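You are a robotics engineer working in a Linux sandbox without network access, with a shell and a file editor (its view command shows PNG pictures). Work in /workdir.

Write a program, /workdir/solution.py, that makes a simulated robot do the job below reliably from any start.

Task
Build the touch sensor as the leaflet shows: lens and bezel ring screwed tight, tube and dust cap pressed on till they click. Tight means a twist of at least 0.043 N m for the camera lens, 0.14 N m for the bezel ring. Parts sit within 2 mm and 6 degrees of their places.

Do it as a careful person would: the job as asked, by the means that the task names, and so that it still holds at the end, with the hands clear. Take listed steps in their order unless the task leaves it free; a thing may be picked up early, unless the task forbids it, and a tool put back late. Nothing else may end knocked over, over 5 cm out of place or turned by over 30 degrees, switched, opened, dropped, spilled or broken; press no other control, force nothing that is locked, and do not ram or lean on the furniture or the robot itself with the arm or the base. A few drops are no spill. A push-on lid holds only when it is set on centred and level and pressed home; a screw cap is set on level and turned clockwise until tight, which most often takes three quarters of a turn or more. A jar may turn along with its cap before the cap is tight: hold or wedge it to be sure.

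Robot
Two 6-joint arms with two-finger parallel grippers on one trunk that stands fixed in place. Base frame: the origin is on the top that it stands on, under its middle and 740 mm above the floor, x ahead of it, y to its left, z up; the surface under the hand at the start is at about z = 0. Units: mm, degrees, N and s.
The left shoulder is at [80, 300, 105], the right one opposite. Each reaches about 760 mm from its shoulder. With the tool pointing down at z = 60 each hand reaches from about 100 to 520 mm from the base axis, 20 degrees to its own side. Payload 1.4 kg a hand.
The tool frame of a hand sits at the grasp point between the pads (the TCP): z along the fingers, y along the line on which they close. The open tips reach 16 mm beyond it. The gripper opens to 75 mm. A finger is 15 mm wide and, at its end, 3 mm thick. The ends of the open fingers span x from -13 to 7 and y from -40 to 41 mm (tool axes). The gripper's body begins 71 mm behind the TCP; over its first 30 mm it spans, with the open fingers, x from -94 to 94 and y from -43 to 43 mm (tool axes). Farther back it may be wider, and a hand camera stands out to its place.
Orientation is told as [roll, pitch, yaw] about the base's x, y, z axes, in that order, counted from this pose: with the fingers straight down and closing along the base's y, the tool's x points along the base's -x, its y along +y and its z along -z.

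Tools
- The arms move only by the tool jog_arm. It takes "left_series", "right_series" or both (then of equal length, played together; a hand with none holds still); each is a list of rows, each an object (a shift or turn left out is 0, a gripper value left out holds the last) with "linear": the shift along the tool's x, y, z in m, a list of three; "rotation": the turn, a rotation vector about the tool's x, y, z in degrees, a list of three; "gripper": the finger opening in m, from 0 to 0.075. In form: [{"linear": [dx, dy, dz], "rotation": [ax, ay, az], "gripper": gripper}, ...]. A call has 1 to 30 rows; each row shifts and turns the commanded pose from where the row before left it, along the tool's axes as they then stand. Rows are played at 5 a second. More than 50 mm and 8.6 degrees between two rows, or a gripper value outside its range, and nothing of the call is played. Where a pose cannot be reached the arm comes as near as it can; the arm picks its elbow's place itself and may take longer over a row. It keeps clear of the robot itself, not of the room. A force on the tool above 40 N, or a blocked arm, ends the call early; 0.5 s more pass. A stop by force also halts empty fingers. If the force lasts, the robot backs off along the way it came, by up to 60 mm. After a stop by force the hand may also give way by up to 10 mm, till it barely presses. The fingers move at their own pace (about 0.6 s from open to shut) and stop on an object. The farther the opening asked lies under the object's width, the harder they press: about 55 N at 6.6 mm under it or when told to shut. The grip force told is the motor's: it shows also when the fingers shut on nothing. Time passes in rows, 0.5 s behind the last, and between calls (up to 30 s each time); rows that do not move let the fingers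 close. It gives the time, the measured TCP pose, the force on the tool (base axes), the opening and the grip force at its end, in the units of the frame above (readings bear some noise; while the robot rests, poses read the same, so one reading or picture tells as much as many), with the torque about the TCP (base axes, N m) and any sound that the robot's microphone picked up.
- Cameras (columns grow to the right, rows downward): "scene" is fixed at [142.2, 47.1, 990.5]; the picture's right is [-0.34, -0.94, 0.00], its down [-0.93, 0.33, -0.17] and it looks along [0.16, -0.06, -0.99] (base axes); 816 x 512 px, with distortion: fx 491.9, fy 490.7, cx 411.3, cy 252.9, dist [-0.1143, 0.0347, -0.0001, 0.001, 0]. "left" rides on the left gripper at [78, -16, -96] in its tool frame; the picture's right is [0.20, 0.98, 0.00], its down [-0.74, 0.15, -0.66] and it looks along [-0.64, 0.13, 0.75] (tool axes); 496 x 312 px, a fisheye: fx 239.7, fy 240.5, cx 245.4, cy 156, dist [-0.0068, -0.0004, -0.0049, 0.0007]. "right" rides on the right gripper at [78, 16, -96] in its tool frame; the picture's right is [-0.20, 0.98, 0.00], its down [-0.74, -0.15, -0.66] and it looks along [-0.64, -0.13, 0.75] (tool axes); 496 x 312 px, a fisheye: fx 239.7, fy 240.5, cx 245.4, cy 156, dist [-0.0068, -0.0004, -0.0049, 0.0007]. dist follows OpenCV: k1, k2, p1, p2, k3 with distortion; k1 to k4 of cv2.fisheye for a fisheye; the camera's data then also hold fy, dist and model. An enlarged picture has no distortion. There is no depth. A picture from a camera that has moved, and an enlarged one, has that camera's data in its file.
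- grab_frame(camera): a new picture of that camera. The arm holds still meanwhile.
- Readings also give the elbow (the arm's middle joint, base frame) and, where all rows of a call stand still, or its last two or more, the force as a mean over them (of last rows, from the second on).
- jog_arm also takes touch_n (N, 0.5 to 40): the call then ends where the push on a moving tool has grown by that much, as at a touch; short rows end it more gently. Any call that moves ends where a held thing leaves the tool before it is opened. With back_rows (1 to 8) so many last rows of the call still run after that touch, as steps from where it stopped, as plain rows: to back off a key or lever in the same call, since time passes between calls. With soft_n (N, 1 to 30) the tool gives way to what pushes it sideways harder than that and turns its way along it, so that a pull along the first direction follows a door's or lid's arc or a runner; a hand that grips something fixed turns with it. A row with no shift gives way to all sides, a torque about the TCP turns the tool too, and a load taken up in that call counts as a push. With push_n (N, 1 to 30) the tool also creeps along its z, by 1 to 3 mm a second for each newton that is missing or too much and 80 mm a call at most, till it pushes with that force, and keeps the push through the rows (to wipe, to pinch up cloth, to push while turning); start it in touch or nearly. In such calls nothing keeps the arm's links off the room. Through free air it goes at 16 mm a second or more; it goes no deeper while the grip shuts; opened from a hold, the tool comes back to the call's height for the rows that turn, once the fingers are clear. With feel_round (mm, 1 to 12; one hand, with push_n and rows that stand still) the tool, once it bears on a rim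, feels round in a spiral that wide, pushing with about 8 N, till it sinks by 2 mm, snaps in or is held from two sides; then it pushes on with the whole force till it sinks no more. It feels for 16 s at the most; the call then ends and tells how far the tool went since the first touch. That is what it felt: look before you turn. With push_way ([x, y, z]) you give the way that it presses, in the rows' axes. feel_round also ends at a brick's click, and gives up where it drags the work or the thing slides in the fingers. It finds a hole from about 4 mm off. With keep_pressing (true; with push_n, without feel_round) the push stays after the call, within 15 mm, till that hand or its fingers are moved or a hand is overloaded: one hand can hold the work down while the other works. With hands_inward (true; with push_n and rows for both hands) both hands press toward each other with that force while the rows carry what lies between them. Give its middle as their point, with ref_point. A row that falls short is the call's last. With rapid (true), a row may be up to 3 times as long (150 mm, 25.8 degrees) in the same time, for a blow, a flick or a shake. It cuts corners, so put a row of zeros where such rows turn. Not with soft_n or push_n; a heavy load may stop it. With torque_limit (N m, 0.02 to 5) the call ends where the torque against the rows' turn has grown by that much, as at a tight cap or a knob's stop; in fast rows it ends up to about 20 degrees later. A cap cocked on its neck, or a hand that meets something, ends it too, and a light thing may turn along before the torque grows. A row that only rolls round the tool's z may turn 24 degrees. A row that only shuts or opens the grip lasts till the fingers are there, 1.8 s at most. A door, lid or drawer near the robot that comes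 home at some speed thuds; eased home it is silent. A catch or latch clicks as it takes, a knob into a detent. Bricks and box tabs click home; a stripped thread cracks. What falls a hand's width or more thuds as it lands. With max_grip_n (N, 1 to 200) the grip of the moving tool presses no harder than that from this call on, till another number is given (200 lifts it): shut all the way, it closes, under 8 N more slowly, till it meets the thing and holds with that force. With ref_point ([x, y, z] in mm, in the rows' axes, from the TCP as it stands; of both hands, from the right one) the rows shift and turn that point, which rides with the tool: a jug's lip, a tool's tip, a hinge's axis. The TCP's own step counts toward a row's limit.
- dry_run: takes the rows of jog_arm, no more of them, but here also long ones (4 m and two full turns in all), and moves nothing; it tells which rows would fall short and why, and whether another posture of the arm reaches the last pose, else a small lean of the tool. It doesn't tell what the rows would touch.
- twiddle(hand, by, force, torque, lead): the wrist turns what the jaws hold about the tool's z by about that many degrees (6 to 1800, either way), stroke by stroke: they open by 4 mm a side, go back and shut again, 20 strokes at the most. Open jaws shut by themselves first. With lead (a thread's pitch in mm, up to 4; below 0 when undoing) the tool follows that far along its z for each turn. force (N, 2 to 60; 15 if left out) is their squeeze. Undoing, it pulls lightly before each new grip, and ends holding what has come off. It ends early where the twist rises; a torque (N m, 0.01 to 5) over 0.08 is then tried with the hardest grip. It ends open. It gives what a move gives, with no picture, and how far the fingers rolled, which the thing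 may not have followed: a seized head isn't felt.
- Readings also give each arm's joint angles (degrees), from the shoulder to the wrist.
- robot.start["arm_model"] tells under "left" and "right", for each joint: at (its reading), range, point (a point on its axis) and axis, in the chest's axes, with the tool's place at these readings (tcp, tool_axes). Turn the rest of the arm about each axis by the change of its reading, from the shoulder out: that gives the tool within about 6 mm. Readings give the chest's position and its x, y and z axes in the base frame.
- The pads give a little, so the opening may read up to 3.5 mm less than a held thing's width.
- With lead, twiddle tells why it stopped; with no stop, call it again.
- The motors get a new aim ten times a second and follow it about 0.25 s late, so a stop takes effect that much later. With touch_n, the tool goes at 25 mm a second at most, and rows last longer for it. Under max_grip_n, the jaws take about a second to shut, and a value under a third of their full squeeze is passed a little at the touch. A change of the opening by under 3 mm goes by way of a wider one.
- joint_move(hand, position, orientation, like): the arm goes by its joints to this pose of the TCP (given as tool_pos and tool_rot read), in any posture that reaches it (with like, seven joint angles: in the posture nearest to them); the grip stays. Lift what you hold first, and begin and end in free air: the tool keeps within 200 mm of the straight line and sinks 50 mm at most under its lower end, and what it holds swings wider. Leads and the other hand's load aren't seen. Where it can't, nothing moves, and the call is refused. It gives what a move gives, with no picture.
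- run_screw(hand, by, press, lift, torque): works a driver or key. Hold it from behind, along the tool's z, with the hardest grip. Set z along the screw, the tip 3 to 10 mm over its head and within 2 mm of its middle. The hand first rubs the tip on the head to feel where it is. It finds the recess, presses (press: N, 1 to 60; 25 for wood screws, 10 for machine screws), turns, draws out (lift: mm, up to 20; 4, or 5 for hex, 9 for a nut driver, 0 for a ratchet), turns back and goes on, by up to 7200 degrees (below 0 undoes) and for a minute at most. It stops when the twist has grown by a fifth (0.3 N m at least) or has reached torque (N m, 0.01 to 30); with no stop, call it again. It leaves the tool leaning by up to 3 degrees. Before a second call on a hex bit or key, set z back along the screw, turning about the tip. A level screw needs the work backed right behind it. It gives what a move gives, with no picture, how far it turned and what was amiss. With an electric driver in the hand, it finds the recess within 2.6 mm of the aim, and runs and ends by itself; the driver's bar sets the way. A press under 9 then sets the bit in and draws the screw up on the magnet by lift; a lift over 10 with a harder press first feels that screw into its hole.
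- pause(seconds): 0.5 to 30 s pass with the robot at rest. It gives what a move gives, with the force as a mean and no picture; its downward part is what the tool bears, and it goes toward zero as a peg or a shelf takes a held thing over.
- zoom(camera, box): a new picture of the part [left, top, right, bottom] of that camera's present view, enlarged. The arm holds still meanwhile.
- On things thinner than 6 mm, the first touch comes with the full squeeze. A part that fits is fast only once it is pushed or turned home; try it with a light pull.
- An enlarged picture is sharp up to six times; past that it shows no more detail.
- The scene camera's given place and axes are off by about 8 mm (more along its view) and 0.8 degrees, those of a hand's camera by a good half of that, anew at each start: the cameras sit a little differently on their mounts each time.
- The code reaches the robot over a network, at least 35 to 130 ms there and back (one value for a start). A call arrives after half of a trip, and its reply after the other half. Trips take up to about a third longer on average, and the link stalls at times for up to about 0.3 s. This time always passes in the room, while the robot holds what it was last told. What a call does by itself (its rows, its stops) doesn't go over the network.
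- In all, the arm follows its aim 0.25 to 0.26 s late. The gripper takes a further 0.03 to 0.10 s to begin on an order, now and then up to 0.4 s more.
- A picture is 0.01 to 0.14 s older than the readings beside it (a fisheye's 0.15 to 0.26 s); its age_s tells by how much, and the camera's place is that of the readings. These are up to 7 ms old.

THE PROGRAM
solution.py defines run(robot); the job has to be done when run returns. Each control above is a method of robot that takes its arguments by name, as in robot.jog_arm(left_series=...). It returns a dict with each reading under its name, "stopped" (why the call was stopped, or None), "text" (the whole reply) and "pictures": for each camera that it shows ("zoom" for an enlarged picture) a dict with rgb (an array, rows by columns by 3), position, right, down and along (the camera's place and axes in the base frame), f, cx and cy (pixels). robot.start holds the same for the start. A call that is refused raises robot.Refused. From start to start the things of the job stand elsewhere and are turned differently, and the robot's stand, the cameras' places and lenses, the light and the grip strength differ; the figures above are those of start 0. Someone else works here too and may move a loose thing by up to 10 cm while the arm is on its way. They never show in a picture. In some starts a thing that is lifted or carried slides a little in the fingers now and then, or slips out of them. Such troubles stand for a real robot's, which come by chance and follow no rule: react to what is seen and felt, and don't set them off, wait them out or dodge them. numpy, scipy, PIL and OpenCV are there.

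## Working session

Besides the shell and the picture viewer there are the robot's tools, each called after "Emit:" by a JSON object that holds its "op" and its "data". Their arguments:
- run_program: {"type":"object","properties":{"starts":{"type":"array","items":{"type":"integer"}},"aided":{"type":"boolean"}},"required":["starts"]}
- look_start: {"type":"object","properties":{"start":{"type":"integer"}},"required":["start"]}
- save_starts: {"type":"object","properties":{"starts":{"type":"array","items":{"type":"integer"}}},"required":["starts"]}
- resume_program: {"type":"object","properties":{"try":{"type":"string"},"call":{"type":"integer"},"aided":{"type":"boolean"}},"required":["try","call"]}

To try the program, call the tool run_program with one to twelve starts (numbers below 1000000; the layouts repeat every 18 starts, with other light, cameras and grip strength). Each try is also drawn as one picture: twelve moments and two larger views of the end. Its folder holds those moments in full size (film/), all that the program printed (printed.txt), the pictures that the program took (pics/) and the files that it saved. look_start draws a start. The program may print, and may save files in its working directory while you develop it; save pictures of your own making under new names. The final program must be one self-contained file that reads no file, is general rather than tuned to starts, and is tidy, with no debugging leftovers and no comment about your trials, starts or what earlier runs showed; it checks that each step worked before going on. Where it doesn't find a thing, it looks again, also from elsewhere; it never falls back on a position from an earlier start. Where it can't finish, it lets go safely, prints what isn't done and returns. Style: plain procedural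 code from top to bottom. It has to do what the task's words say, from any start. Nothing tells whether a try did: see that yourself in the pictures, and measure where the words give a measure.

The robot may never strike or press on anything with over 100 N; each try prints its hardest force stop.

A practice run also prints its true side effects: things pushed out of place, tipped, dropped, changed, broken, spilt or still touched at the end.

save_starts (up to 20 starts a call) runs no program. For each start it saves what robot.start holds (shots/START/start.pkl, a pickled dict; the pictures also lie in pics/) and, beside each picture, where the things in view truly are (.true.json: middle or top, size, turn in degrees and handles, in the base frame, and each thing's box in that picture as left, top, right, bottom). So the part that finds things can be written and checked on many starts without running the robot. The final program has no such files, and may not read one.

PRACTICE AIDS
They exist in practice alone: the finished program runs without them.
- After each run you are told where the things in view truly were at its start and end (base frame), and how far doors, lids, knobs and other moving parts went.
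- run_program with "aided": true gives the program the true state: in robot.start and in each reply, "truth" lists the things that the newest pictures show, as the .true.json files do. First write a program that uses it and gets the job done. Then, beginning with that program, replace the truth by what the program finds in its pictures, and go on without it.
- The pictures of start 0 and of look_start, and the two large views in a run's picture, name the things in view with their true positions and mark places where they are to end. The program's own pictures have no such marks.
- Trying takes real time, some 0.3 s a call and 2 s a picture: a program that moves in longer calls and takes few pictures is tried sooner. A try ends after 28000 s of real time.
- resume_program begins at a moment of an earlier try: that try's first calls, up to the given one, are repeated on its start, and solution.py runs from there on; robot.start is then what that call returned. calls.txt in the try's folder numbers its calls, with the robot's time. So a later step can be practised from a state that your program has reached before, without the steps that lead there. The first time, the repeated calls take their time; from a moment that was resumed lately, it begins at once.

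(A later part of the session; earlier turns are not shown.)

```bash
cd /workdir; cat src/a_base.py src/b_arm.py
```

```text
"""Builds the touch sensor on its foot, part by part, guided by the cameras.

Lengths are in mm, angles in degrees, forces in N. A pose is a 4 x 4 matrix in the base frame.
"""
from types import SimpleNamespace

import cv2
import numpy as np

HANDS = ('left', 'right')
bot = SimpleNamespace()


class Trouble(Exception):
    """A step did not work out."""


# ---------------------------------------------------------------- poses

def turn(vector):
    """Rotation matrix of a rotation vector."""
    return cv2.Rodrigues(np.radians(np.asarray(vector, float)))[0]


def turn_vector(matrix):
    """Rotation vector of a rotation matrix."""
    skew = np.array([matrix[2, 1] - matrix[1, 2], matrix[0, 2] - matrix[2, 0], matrix[1, 0] - matrix[0, 1]]) / 2
    sine, cosine = np.linalg.norm(skew), (np.trace(matrix) - 1) / 2
    if sine < 1e-6 and cosine < 0:
        return np.degrees(cv2.Rodrigues(np.ascontiguousarray(matrix))[0].ravel())
    return np.degrees(skew * np.arctan2(sine, cosine) / max(sine, 1e-12))


def frame(position=(0, 0, 0), axes=np.eye(3)):
    pose = np.eye(4)
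    pose[:3, :3], pose[:3, 3] = axes, position
    return pose


def upright(position, yaw=0.0):
    return frame(position, turn([0, 0, yaw]))


def inverse(pose):
    return frame(-pose[:3, :3].T @ pose[:3, 3], pose[:3, :3].T)


def carry(pose, points):
    return np.asarray(points, float) @ pose[:3, :3].T + pose[:3, 3]


def nudged(pose, step):
    """The pose shifted by step[:3] and turned about its own origin by step[3:]."""
    return frame(pose[:3, 3] + step[:3], turn(step[3:]) @ pose[:3, :3])


def gap_between(start, goal):
    """The step that nudges start to goal."""
    return np.r_[goal[:3, 3] - start[:3, 3], turn_vector(goal[:3, :3] @ start[:3, :3].T)]


def squared_up(columns):
    u, _, vt = np.linalg.svd(np.array(columns, float).T)
    return u @ vt


def wrap(angle, period=360):
    return (angle + period / 2) % period - period / 2


def heading(vector):
    return np.degrees(np.arctan2(vector[1], vector[0]))


def along(angle):
    return np.array([np.cos(np.radians(angle)), np.sin(np.radians(angle)), 0])


def tilt_of(pose):
    return np.degrees(np.arccos(np.clip(pose[2, 2], -1, 1)))


def apart(a, b):
    return np.hypot(a[0] - b[0], a[1] - b[1])


# ---------------------------------------------------------------- arms

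DOWN = np.diag([-1.0, 1.0, -1.0])
JOINTS = [0, 1, 3, 4, 5, 6]
STIFFNESS = np.radians([80, 80, 80, 10, 10, 10])        # N m a degree
FRICTION = np.array([0.33, 1.0, 0.62, 0.55, 0.55, 0.55])   # degrees by which a sliding joint trails
SAG = np.array([0, -0.2, -0.1, 0, 0, 0])
STILL = {'linear': [0, 0, 0]}


def ask(control, **arguments):
    reply = getattr(bot.robot, control)(**arguments)
    if 'left_tool_pos' in reply:
        bot.reply = reply
    return reply


def new_arm(hand, start):
    told, chest = start['arm_model'][hand], np.array(start['chest position'])
    axes = np.array(told['axis'])[JOINTS]
    arm = SimpleNamespace(hand=hand, side=1 if hand == 'left' else -1,
                          at=np.array(told['at'])[JOINTS], limits=np.array(told['range'])[JOINTS],
                          points=np.array(told['point'])[JOINTS] + chest,
                          axes=axes / np.linalg.norm(axes, axis=1)[:, None],
                          tool=frame(told['tcp'] + chest, squared_up(told['tool_axes'])),
                          errors=np.zeros(14), sightings=[], in_step=False, held=None, opening=75)
    arm.base = arm.points[0]
    arm.aim = joints(arm)
    arm.told_mount = inverse(read_pose(arm)) @ camera_pose(start['pictures'][hand])
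    arm.mount = arm.told_mount
    return arm


def camera_pose(picture):
    return frame(picture['position'], squared_up([picture['right'], picture['down'], picture['along']]))


def read_pose(arm):
    roll, pitch, yaw = bot.reply[arm.hand + '_tool_rot']
    axes = turn([0, 0, yaw]) @ turn([0, pitch, 0]) @ turn([roll, 0, 0]) @ DOWN
    return frame(bot.reply[arm.hand + '_tool_pos'], axes)


def chain(arm, q):
    """Tool pose as the motors tell it, and its change with each joint (mm and degrees a degree)."""
    axes, shift = np.eye(3), np.zeros(3)
    spins, hubs = np.zeros((6, 3)), np.zeros((6, 3))
    for j in range(6):
        spins[j], hubs[j] = axes @ arm.axes[j], axes @ arm.points[j] + shift
        axes = axes @ turn(arm.axes[j] * (q[j] - arm.at[j]))
        shift = hubs[j] - axes @ arm.points[j]
    pose = frame(shift, axes) @ arm.tool
    return pose, np.vstack([np.radians(np.cross(spins, pose[:3, 3] - hubs)).T, spins.T])


def bending(q):
    """How far the shoulder and the elbow give under the arm's weight, by the unit of their two errors."""
    upper, fore = np.sin(np.radians(q[1])), np.sin(np.radians(q[1] + q[2]))
    return np.array([[0, upper + fore - 1.3, 0, 0, 0, 0], [0, 0, fore - 0.9, 0, 0, 0]]).T


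def true_chain(arm, q):
    """As chain, but with the errors of this arm that the pictures have brought out."""
    pose, rates = chain(arm, q + arm.errors[:6] + bending(q) @ arm.errors[12:])
    tool = pose @ frame(arm.errors[6:9], turn(arm.errors[9:12]))
    return tool, rates_at(rates, tool[:3, 3] - pose[:3, 3])


def rates_at(rates, lever):
    return np.vstack([rates[:3] + np.radians(np.cross(rates[3:].T, lever)).T, rates[3:]])


def solve(arm, goal, q=None, model=true_chain):
    """Joint angles for a tool pose, or None where there are none."""
    if q is None:
        azimuth = heading(goal[:3, 3] - arm.base)
        twist = wrap(heading(goal[:3, 1]) - 90 - azimuth)
        q = [azimuth * arm.axes[0, 2], 25, 80, 75, 90, twist * np.sign(arm.axes[5, 2])]
    q, weight = np.array(q, float), np.array([1, 1, 1, 3, 3, 3])
    for _ in range(40):
        pose, rates = model(arm, q)
        miss, rates = gap_between(pose, goal) * weight, rates * weight[:, None]
        if np.abs(miss).max() < 2e-3:
            return q
        step = np.linalg.solve(rates.T @ rates + 1e-3 * np.eye(6), rates.T @ miss)
        q += step * min(1, 20 / np.abs(step).max())
    return None


def allowed(arm, q, margin=2.0):
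    return q is not None and np.all(q > arm.limits[:, 0] + margin) and np.all(q < arm.limits[:, 1] - margin)


def joints(arm, pose=None):
    rough = np.array(bot.reply[arm.hand + '_joint angles'])[JOINTS]
    fine = solve(arm, read_pose(arm) if pose is None else pose, rough, chain)
    return rough if fine is None else fine


def tool_pose(arm):
    return true_chain(arm, joints(arm))[0]


def grip_width(arm):
    return bot.reply[arm.hand + '_grip_width']


def rows_through(arm, path):
    """Rows of jog_arm that lead the motors' aim through these joint angles, and the angles after each."""
    rows, stations, last = [], [], arm.aim
    for q in path:
        step = gap_between(chain(arm, last)[0], chain(arm, q)[0])
        parts = int(max(np.linalg.norm(step[:3]) / 45, np.linalg.norm(step[3:]) / 8)) + 1
        for between in np.linspace(last, q, parts + 1)[1:]:
            step = inverse(chain(arm, last)[0]) @ chain(arm, between)[0]
            rows.append({'linear': (step[:3, 3] / 1000).tolist(), 'rotation': turn_vector(step[:3, :3]).tolist()})
            stations.append(between)
            last = between
    return rows, stations


def fell_short(reply):
    return any('out of reach' in key or 'fall short' in key for key in reply)


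def play(arm, path, opening=None, rest=0, **options):
    """Leads the motors' aim through joint angles. Tells whether the whole way was played."""
    rows, stations = rows_through(arm, list(path) + [path[-1]] * rest)
    if opening is not None:
        arm.opening = opening
        rows[0]['gripper'] = opening / 1000
    for first in range(0, len(rows), 30):
        reply = ask('jog_arm', **{arm.hand + '_series': rows[first:first + 30]}, **options)
        if reply['stopped'] or fell_short(reply):
            lose_step(arm)
            return False
        arm.aim = stations[first:first + 30][-1]
    return True


def lose_step(arm):
    arm.aim, arm.in_step = joints(arm), False


def regain_step(arm):
    """In free air, sets the motors' aim to a known pose again."""
    if arm.in_step:
        return
    hand, q = arm.hand, joints(arm)
    try:
        ask('joint_move', hand=hand, position=bot.reply[hand + '_tool_pos'],
            orientation=bot.reply[hand + '_tool_rot'], like=bot.reply[hand + '_joint angles'])
        arm.aim, arm.in_step = q, True
    except bot.robot.Refused:
        pass


def set_fingers(arm, opening, squeeze=None):
    arm.opening = opening
    limit = {} if squeeze is None else {'max_grip_n': squeeze}
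    ask('jog_arm', **{arm.hand + '_series': [{'gripper': opening / 1000}]}, **limit)


def with_lead(start, path):
    """The path with each joint's aim so far ahead as its friction will make it trail."""
    led, way, last = [], np.zeros(6), start
    for q in path:
        way = np.clip(way + (q - last) / 0.15, -1, 1)
        led.append(q + SAG + way * FRICTION)
        last = q
    return led


def eased(count):
    return (1 - np.cos(np.pi * np.arange(1, count + 1) / count)) / 2


def glide(arm, goal, pace=20, rest=1, **options):
    """Moves the tool along a straight line."""
    q = start = joints(arm)
    here = true_chain(arm, q)[0]
    step, path = gap_between(here, goal), []
    count = int(1.5 * max(np.linalg.norm(step[:3]) / pace, np.linalg.norm(step[3:]) / 8)) + 1
    for share in eased(count):
        q = solve(arm, nudged(here, step * share), q)
        if not allowed(arm, q, 0):
            raise Trouble('a pose is out of reach')
        path.append(q)
    return play(arm, with_lead(start, path), rest=rest, **options)


def bearing(arm, goal, point, force):
    """The motors' aim that holds the tool at goal with a force on a point."""
    q = solve(arm, goal, joints(arm))
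    if q is None:
        raise Trouble('a pose is out of reach')
    rates = rates_at(true_chain(arm, q)[1], point - goal[:3, 3])
    return q + SAG + np.degrees(rates[:3].T @ force) / 1000 / STIFFNESS


def ramp(arm, aim, rows, **options):
    return play(arm, np.linspace(arm.aim, aim, rows + 1)[1:], **options)


def settle(arm, goal, tip=(0, 0, 0), sideways=0.4, vertical=1.0, angular=0.6, tries=14):
    """Works the joints against their friction till a point of the tool is where the goal pose has it."""
    tip, push, last = frame(tip), np.zeros(6), None
    slack = np.array([sideways, sideways, vertical, angular, angular, angular])
    for _ in range(tries):
        q = joints(arm)
        pose, rates = true_chain(arm, q)
        miss = gap_between(pose @ tip, goal @ tip) / slack
        if max(np.hypot(*miss[:2]), np.abs(miss[2:]).max()) < 1:
            return True
        rates = rates_at(rates, pose[:3, :3] @ tip[:3, 3]) / slack[:, None]
        step = np.linalg.solve(rates.T @ rates + np.eye(6), rates.T @ miss)
        if last is not None:
            stuck = (np.abs(step) > 0.1) & (step * last > 0) & (np.abs(step) > 0.7 * np.abs(last))
            push = np.where(step * last > 0, push + 0.1 * stuck * np.sign(step), 0)
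        last = step
        if not play(arm, [q + step + SAG + FRICTION * np.clip(step / 0.06, -1, 1) + push]):
            break
    return False


def hand_pose(position, yaw):
    """Fingers down; at yaw 0 the camera looks along the base's x."""
    return frame(position, turn([0, 0, yaw]) @ DOWN)


def leaning(arm, pose, lean, about=None):
    """The tool pose swung about a point, so that the fingers point outward from the arm's base."""
    about = pose[:3, 3] if about is None else about
    swing = turn(-lean * along(heading(about - arm.base) + 90))
    return frame(about + swing @ (pose[:3, 3] - about), swing @ pose[:3, :3])


def reachable(arm, pose, leans=range(0, 61, 4), about=None):
    """Joint angles for the pose, leaning it as little as needed."""
    for lean in leans:
        q = solve(arm, leaning(arm, pose, lean, about))
        if allowed(arm, q):
            return q
    return None
```

```bash
cd /workdir; cat src/c_fit.py src/d_shapes.py src/e_look.py
```

```text
# ---------------------------------------------------------------- fitting a shape's edges to pictures

RAY_STEPS = np.r_[np.arange(0.7, 10, 0.7), np.arange(10, 100, 2.0)].astype(np.float32)


def edge_field(rgb, blur):
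    """Products of the picture's slopes, from which the strength of an edge in any direction follows."""
    tone = np.log(rgb.astype(np.float32) + 12)
    tone = cv2.GaussianBlur(2 * tone - tone.mean(2, keepdims=True), (0, 0), blur)
    gx, gy = (cv2.Sobel(tone, cv2.CV_32F, a, 1 - a) * (blur / 8) for a in (1, 0))
    return np.dstack([(gx * gx).mean(2), (2 * gx * gy).mean(2), (gy * gy).mean(2)])


def make_view(picture, pose):
    return SimpleNamespace(rgb=picture['rgb'], pose=pose, f=picture['f'],
                           centre=np.array([picture['cx'], picture['cy']]),
                           sharp=edge_field(picture['rgb'], 1.0), soft=edge_field(picture['rgb'], 3.0))


def project(view, points):
    local = (points - view.pose[:3, 3]) @ view.pose[:3, :3]
    return view.f * local[..., :2] / np.maximum(local[..., 2:], 1) + view.centre


def in_picture(view, pixels):
    height, width = view.rgb.shape[:2]
    return (pixels.min(-1) > 3) & (pixels[..., 0] < width - 4) & (pixels[..., 1] < height - 4)


def sample(image, pixels):
    flat = pixels.reshape(-1, 2).astype(np.float32)
    grid = np.pad(flat, ((0, 1024 - len(flat) % 1024), (0, 0))).reshape(-1, 1024, 2)
    values = cv2.remap(image, grid, None, cv2.INTER_LINEAR).reshape((-1,) + image.shape[2:])
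    return values[:len(flat)].reshape(pixels.shape[:-1] + image.shape[2:])


def edge_strength(field, pixels, normals):
    g, nx, ny = sample(field, pixels), normals[..., 0], normals[..., 1]
    return np.sqrt(np.maximum(0, g[..., 0] * nx ** 2 + g[..., 1] * (nx * ny) + g[..., 2] * ny ** 2))


def saturate(strength):
    return strength / (strength + 0.03)


def pixels_and_normals(view, points, tangents):
    pixels = project(view, points)
    run = project(view, points + 0.05 * tangents) - pixels
    run /= np.linalg.norm(run, axis=-1, keepdims=True) + 1e-12
    return pixels, np.stack([run[..., 1], -run[..., 0]], -1)


def outline(shape, eye, spacing):
    """Points and tangents on a shape's edges, in its own frame.

    rings: (radius, z, x); lines: two ends; walls: (radius, z0, z1, x), the two sides of a cylinder seen from eye.
    """
    points, tangents = [], []
    for radius, z, x in shape.get('rings', ()):
        angle = np.linspace(0, 2 * np.pi, max(12, int(2 * np.pi * radius / spacing)), endpoint=False)
        points.append(np.c_[x + radius * np.cos(angle), radius * np.sin(angle), z + 0 * angle])
        tangents.append(np.c_[-np.sin(angle), np.cos(angle), 0 * angle])
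    lines = list(shape.get('lines', ()))
    for radius, z0, z1, x in shape.get('walls', ()):
        spread = np.degrees(np.arccos(min(1, radius / (apart(eye, (x, 0)) + 1e-9))))
        for side in (spread, -spread):
            foot = radius * along(heading(eye - (x, 0, 0)) + side)
            lines.append((foot + (x, 0, z0), foot + (x, 0, z1)))
    for a, b in np.array(lines, float):
        length = np.linalg.norm(b - a)
        count = max(2, int(length / spacing))
        points.append(a + (np.arange(count)[:, None] + 0.5) / count * (b - a))
        tangents.append(np.tile((b - a) / length, (count, 1)))
    return np.vstack(points), np.vstack(tangents)


def inside(shape, points, margin):
    """Which points lie in a shape's solids.

    tubes: (inner, outer, z0, z1, x); boxes: (half x, half y, z0, z1); fingers: their opening.
    """
    x, y, z = points[..., 0], points[..., 1], points[..., 2]
    hit, radial = np.zeros(x.shape, bool), np.hypot(x, y)
    for inner, outer, z0, z1, x0 in shape.get('tubes', ()):
        r = np.hypot(x - x0, y) if x0 else radial
        hit |= (r > (inner - margin if inner else -1)) & (r < outer + margin) & (z > z0 - margin) & (z < z1 + margin)
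    for half_x, half_y, z0, z1 in shape.get('boxes', ()):
        hit |= (np.abs(x) < half_x + margin) & (np.abs(y) < half_y + margin) & (z > z0 - margin) & (z < z1 + margin)
    if 'fingers' in shape:
        out, back = np.abs(y) - shape['fingers'] / 2, 16 - z
        hit |= ((out > -margin) & (out < np.maximum(3 + 0.2 * back, 0.45 * back - 5) + margin) & (back > -margin)
                & (x < 5.3 + margin) & (x > -5.5 - 0.92 * back - margin))
        hit |= (x < 5.3) & (z < -45 - 0.6 * np.maximum(x + 50, 0))
    return hit


def visible_edges(view, shape, pose, screens=(), spacing=1.2):
    """The part of the outline that neither the shape itself nor one of the screens (shape, pose) hides."""
    eye = carry(inverse(pose), view.pose[:3, 3])
    points, tangents = outline(shape, eye, spacing)
    for other, place, margin in [(shape, pose, -0.2)] + [(*screen, 1.0) for screen in screens]:
        into = inverse(place) @ pose
        starts = carry(into, points).astype(np.float32)
        rays = (carry(into, eye) - starts).astype(np.float32)
        rays /= np.linalg.norm(rays, axis=1, keepdims=True)
        steps = RAY_STEPS if margin < 0 else RAY_STEPS[3:]
        free = ~inside(other, starts[:, None] + steps[:, None] * rays[:, None], margin).any(1)
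        points, tangents = points[free], tangents[free]
    return points, tangents


def match_edges(view, points, tangents, reach):
    """For each point the nearby edge: its offset along the normal, its weight, and the normal."""
    pixels, normals = pixels_and_normals(view, points, tangents)
    offsets = np.arange(-reach - 1, reach + 1.5)
    profile = edge_strength(view.sharp, pixels[:, None] + offsets[:, None] * normals[:, None], normals[:, None])
    middle = profile[:, 1:-1]
    peaks = (middle >= profile[:, :-2]) & (middle > profile[:, 2:])
    merit = peaks * np.sqrt(middle) * np.exp(-(offsets[1:-1] / reach) ** 2)
    rows, best = np.arange(len(pixels)), merit.argmax(1) + 1
    before, peak, after = profile[rows, best - 1], profile[rows, best], profile[rows, best + 1]
    found = (merit.max(1) > 0) & in_picture(view, pixels)
    offset = offsets[best] + 0.5 * (before - after) / np.minimum(before - 2 * peak + after, -1e-9)
    return np.where(found, offset, 0), found * saturate(peak) ** 2, normals


def pixel_rates(view, points, normals, origin):
    """How far each point moves along its normal with a step of the pose."""
    local = (points - view.pose[:3, 3]) @ view.pose[:3, :3]
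    depth = local[:, 2:]
    shift = view.f / depth * np.c_[normals, -(normals * local[:, :2]).sum(1, keepdims=True) / depth]
    shift = shift @ view.pose[:3, :3].T
    return np.c_[shift, np.radians(np.cross(points - origin, shift))]


def refine(views, shape, pose, expected, doubt, screens=(), reaches=(10, 8, 6, 4, 3, 3, 2, 2)):
    """Pulls a shape's pose onto the edges in the views. doubt: how far it may lie from the expected pose."""
    stiffness = 1 / np.array(doubt, float) ** 2
    for index, reach in enumerate(reaches):
        if index % 5 == 0:
            edges = [visible_edges(view, shape, pose, screens) for view in views]
        rates, offsets, weights = [], [], []
        for view, (points, tangents) in zip(views, edges):
            points = carry(pose, points)
            offset, weight, normals = match_edges(view, points, tangents @ pose[:3, :3].T, reach)
            rates.append(pixel_rates(view, points, normals, pose[:3, 3]))
            offsets.append(offset)
            weights.append(weight)
        rates, offsets, weights = np.vstack(rates), np.concatenate(offsets), np.concatenate(weights)
        pull, step = stiffness * gap_between(pose, expected), np.zeros(6)
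        for _ in range(4):
            trust = weights / (reach * (1 + ((offsets - rates @ step) / (0.25 * reach)) ** 2)) ** 2
            step = np.linalg.solve(rates.T @ (rates * trust[:, None]) + np.diag(stiffness),
                                   rates.T @ (trust * offsets) + pull)
        pose = nudged(pose, step)
    shown = sum(in_picture(view, project(view, carry(pose, points))).sum() for view, (points, _) in zip(views, edges))
    agreement = (np.sqrt(weights) / (1 + (offsets - rates @ step) ** 2)).sum() / max(shown, 30)
    return pose, agreement


def rough_places(view, shape, pose, span, depth, screens=(), count=3):
    """The best few places of a shape within span across the line of sight and within depth along it."""
    points, tangents = visible_edges(view, shape, pose, screens)
    stride = len(points) // 250 + 1
    points, tangents = carry(pose, points[::stride]), tangents[::stride] @ pose[:3, :3].T
    if not len(points):
        return []
    normals = pixels_and_normals(view, points, tangents)[1]
    sight = points.mean(0) - view.pose[:3, 3]
    distance = np.linalg.norm(sight)
    pitch = max(4 * distance / view.f, span / 22)
    across = np.arange(-int(span / pitch), int(span / pitch) + 1) * pitch
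    slides = np.stack(np.meshgrid(across, across), -1)
    places = []
    for further in np.linspace(-depth, depth, 2 * int(np.ceil(depth / 6)) + 1):
        shift = sight / distance * further
        pixels = project(view, points + shift)
        scale = view.f / (distance + further)
        merit = saturate(edge_strength(view.soft, pixels + slides[:, :, None] * scale, normals)).mean(-1)
        tops = np.argwhere(merit == cv2.dilate(merit, np.ones((3, 3))))
        places += [(merit[i, j], shift + view.pose[:3, :2] @ slides[i, j]) for i, j in tops]
    places.sort(key=lambda place: -place[0])
    return [frame(pose[:3, 3] + shift, pose[:3, :3]) for _, shift in places[:count]]


def fit(views, shape, expected, span, depth, swing, screens=(), yaws=(0,), count=3):
    """Finds a shape near its expected pose. Gives the pose and how well its edges agree (0 to 1)."""
    doubt = [max(span, depth)] * 3 + [swing, swing, swing + 2]
    best = expected, 0.0
    for yaw in yaws:
        turned = expected @ upright((0, 0, 0), yaw)
        for start in rough_places(views[0], shape, turned, span, depth, screens, count):
            best = max(best, refine(views, shape, start, turned, doubt, screens), key=lambda found: found[1])
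    return best


# ---------------------------------------------------------------- the parts

def polygon(corners, z):
    return [((*corners[i - 1], z), (*corners[i], z)) for i in range(len(corners))]


def rectangle(half_x, half_y, z, x=0, y=0):
    return polygon([(x + half_x * a, y + half_y * b) for a, b in ((1, 1), (-1, 1), (-1, -1), (1, -1))], z)


def lathe(rings, walls, tubes):
    return dict(rings=[(*ring, 0) for ring in rings], walls=[(*wall, 0) for wall in walls],
                tubes=[(*tube, 0) for tube in tubes])


def finger_edges(opening, eye):
    lines = []
    for side in (1, -1):
        edges = [((5, 3.08, 14), (5.09, 7.53, -11.5)), ((5.31, 9.44, -16.5), (5.23, 16.18, -32.5)),
                 ((5, 0, 15.5), (5, 2.2, 16.05))]
        if side * eye[1] < opening / 2 - 2:
            edges += [((5, 0, 15.5), (-3.9, 0, 15.9)), ((-8.75, -0.29, 12.5), (-31.42, 0.73, -12.5))]
        lines += list((np.array(edges) + (0, opening / 2, 0)) * (1, side, 1))
    return dict(lines=lines)


SHAPES = {
    'foot': dict(
        lines=rectangle(52, 41.9, 10.2) + rectangle(52, 41.9, 0),
        rings=[(21.28, 10.2, 0), (21.28, 15.3, 0), (20.2, 16.7, 0), (3.7, 10.2, 36.56), (4.05, 16.7, 13.1),
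               (4.05, 16.7, -13.1), (4.05, 21.1, 13.1), (4.05, 21.1, -13.1), (1.6, 29, 13.1), (0.93, 29.3, -13.1)],
        walls=[(2.63, 23, 28, 13.1), (1.89, 23, 28, -13.1), (4.05, 17, 20, 13.1), (4.05, 17, 20, -13.1)],
        boxes=[(52, 42, 0, 10.2)],
        tubes=[(0, 21.28, 0, 15.3, 0), (0, 20.2, 0, 16.7, 0), (0, 4.05, 0, 21.1, 13.1), (0, 4.05, 0, 21.1, -13.1),
               (0, 2.63, 0, 29, 13.1), (0, 1.89, 0, 29, -13.1)]),
    'board': dict(
        lines=[line for z in (0, 2.15) for line in polygon(
            [(x * s, y * s) for s in (1, -1) for x, y in ((18, -5.9), (18, 5.9), (15.3, 9.8), (-15.3, 9.8))], z)]
        + rectangle(7.75, 7.75, 15.4) + rectangle(7.75, 7.75, 2.15)
        + [((x, y, 4), (x, y, 15)) for x in (7.75, -7.75) for y in (7.75, -7.75)]
        + rectangle(3.1, 2.35, 3.1, 12.1, -6.8) + rectangle(2.55, 1.7, 3.15, -12.2, 6.65),
        rings=[(2.87, 2.15, 12.95), (2.16, 2.15, -12.95), (5.37, 14.5, 0)],
        boxes=[(18, 5.9, 0, 2.15), (15.3, 9.8, 0, 2.15), (7.75, 7.75, 0, 14.2)], tubes=[(7, 7.75, 0, 15.4, 0)]),
    'lens': lathe([(10, 7.6), (10, 18.5), (7.04, 20), (5.96, 20)], [(10, 8.5, 18), (5.05, 1.5, 7)],
                  [(0, 10, 7.6, 18.5), (0, 7, 8, 20), (0, 5, 1, 8)]),
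    'tube': lathe([(24.2, 0.5), (23.25, 48), (21.5, 48), (21.5, 0.5)], [(24.2, 1, 39), (24.6, 41, 46)],
                  [(21.5, 23.25, 0, 48), (22, 24.2, 0.5, 47)]),
    'ring': lathe([(24.4, 13.5), (24.4, 4.9), (19.2, 13.5), (13.95, 8.45), (13.95, 0.1)], [(24.4, 6, 13)],
                  [(19.2, 24.4, 4.9, 13.5), (18.4, 20, 5, 12.5), (13.95, 19.8, 0, 8.45), (15, 21, 1.2, 8.4)]),
    'disc': lathe([(18, 13.1), (18, 0.8)], [(18, 2, 12)], [(0, 18, 0.8, 13.1)]),
    'dome': lathe([(21.5, 0), (21.5, 8.8), (20.6, 10), (16.05, 9.95)], [(21.5, 1, 8)],
                  [(0, 21.5, 0, 8.8), (0, 20.6, 0, 10), (0, 15.9, 0, 14), (0, 13.5, 0, 17), (0, 10, 0, 19.5)]),
    'bezel': lathe([(28.4, 0.2), (28.4, 25.6), (25, 32.9), (24, 34), (16.7, 33.9)], [(28.4, 1, 22), (25, 27, 32)],
                   [(25, 28.4, 0.2, 25.6), (22, 25, 20, 32.9), (16.7, 24, 31, 34)]),
    'cap': lathe([(28, 0.2), (28, 19.4), (26.55, 21)], [(28, 1, 19)], [(0, 28, 0.2, 19.4), (0, 26.5, 2, 21)]),
}
HEIGHT = dict(foot=30, board=16, lens=20, tube=48, ring=14, disc=14, dome=22, bezel=34, cap=21)
RADIUS = dict(foot=67, board=20, lens=10, tube=24.5, ring=24.5, disc=18, dome=21.5, bezel=28.5, cap=28)


def lifted(shape, rise):
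    lifts = dict(rings=(0, rise, 0), walls=(0, rise, rise, 0), tubes=(0, 0, rise, rise, 0),
                 boxes=(0, 0, rise, rise), lines=(0, 0, rise))
    return {kind: [np.add(item, lifts[kind]) for item in items] for kind, items in shape.items()}


def stack_shape(names):
    """The foot with these parts in their places."""
    shape = {kind: list(items) for kind, items in SHAPES['foot'].items()}
    for name in names:
        for kind, items in lifted(SHAPES[name], SEAT[name]).items():
            shape[kind] += items
    return shape


# ---------------------------------------------------------------- looking with a hand's camera

def hand_view(arm, middle, radius):
    """An enlarged picture round a point, with the camera's pose and the tool's as they were then."""
    lens = bot.robot.start['pictures'][arm.hand]
    height, width = lens['rgb'].shape[:2]
    local = carry(inverse(tool_pose(arm) @ arm.mount), middle)
    off_axis = np.hypot(*local[:2]) + 1e-9
    u, v = np.array([lens['cx'], lens['cy']]) + lens['f'] * np.arctan2(off_axis, local[2]) * local[:2] / off_axis
    half = max(26, lens['f'] * np.arctan(radius / np.linalg.norm(local)))
    u, v = np.clip(u, 20, width - 20), np.clip(v, 20, height - 20)
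    box = [max(0, u - half), max(0, v - half), min(width, u + half), min(height, v + half)]
    picture = ask('zoom', camera=arm.hand, box=[int(side) for side in box])['pictures']['zoom']
    q = joints(arm, camera_pose(picture) @ inverse(arm.told_mount))
    tool = true_chain(arm, q)[0]
    view = make_view(picture, tool @ arm.mount)
    view.q, view.tool, view.fingers = q, tool, (dict(fingers=grip_width(arm)), tool)
    return view


def find_mount(arm):
    """Measures where the camera sits relative to the fingertips."""
    shifts = []
    for opening in (50, 62, 75):
        set_fingers(arm, opening)
        view = hand_view(arm, tool_pose(arm)[:3, 3], opening / 2 + 22)
        view.pose = arm.told_mount
        shape = finger_edges(opening, view.pose[:3, 3])
        starts = rough_places(view, shape, frame(), 12, 12, count=6)
        pose, _ = max((refine([view], shape, start, frame(), [6, 6, 6, 0.2, 0.2, 0.2]) for start in starts),
                      key=lambda found: found[1])
        shifts.append(gap_between(frame(), pose))
    arm.mount = inverse(nudged(frame(), np.median(shifts, axis=0))) @ arm.told_mount
    return np.array(shifts)


ERROR_DOUBT = np.array([1, 2, 2, 2.5, 2.5, 2.5, 3, 3, 3, 1, 1, 1, 0.7, 0.7])


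def note_sighting(arm, view, pose, label, doubt):
    """Keeps the sight of a thing that stands on the table. Sights with one label are of one unmoved thing."""
    arm.sightings.append((view.q, inverse(view.tool) @ pose, label, np.array(doubt, float)))


def learn_errors(arm):
    """Finds the arm's errors that best put all sighted things level on the table and each in one place."""
    labels = sorted({label for _, _, label, _ in arm.sightings})
    for _ in range(3):
        normal = np.diag(np.r_[1 / ERROR_DOUBT ** 2, np.full(3 * len(labels), 1e-9)])
        right, firsts = np.r_[-arm.errors / ERROR_DOUBT ** 2, np.zeros(3 * len(labels))], {}
        for q, in_tool, label, doubt in arm.sightings:
            tool, rates = true_chain(arm, q)
            pose, axes, slot = tool @ in_tool, tool[:3, :3], 14 + 3 * labels.index(label)
            rates = np.hstack([rates, np.kron(np.eye(2), axes), rates @ bending(q), np.zeros((6, 3 * len(labels)))])
            rates = rates_at(rates, pose[:3, 3] - tool[:3, 3])
            rates[[0, 1, 5], [slot, slot + 1, slot + 2]] = -1
            first = firsts.setdefault(label, upright((*pose[:2, 3], 0), heading(pose[:3, 0])))
            miss = gap_between(pose, first)
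            if doubt[5] > 30:
                miss[3:] = np.degrees(np.cross(pose[:3, 2], (0, 0, 1)))
            normal += rates.T @ (rates / doubt[:, None] ** 2)
            right += rates.T @ (miss / doubt ** 2)
        arm.errors = arm.errors + np.linalg.solve(normal, right)[:14]
```

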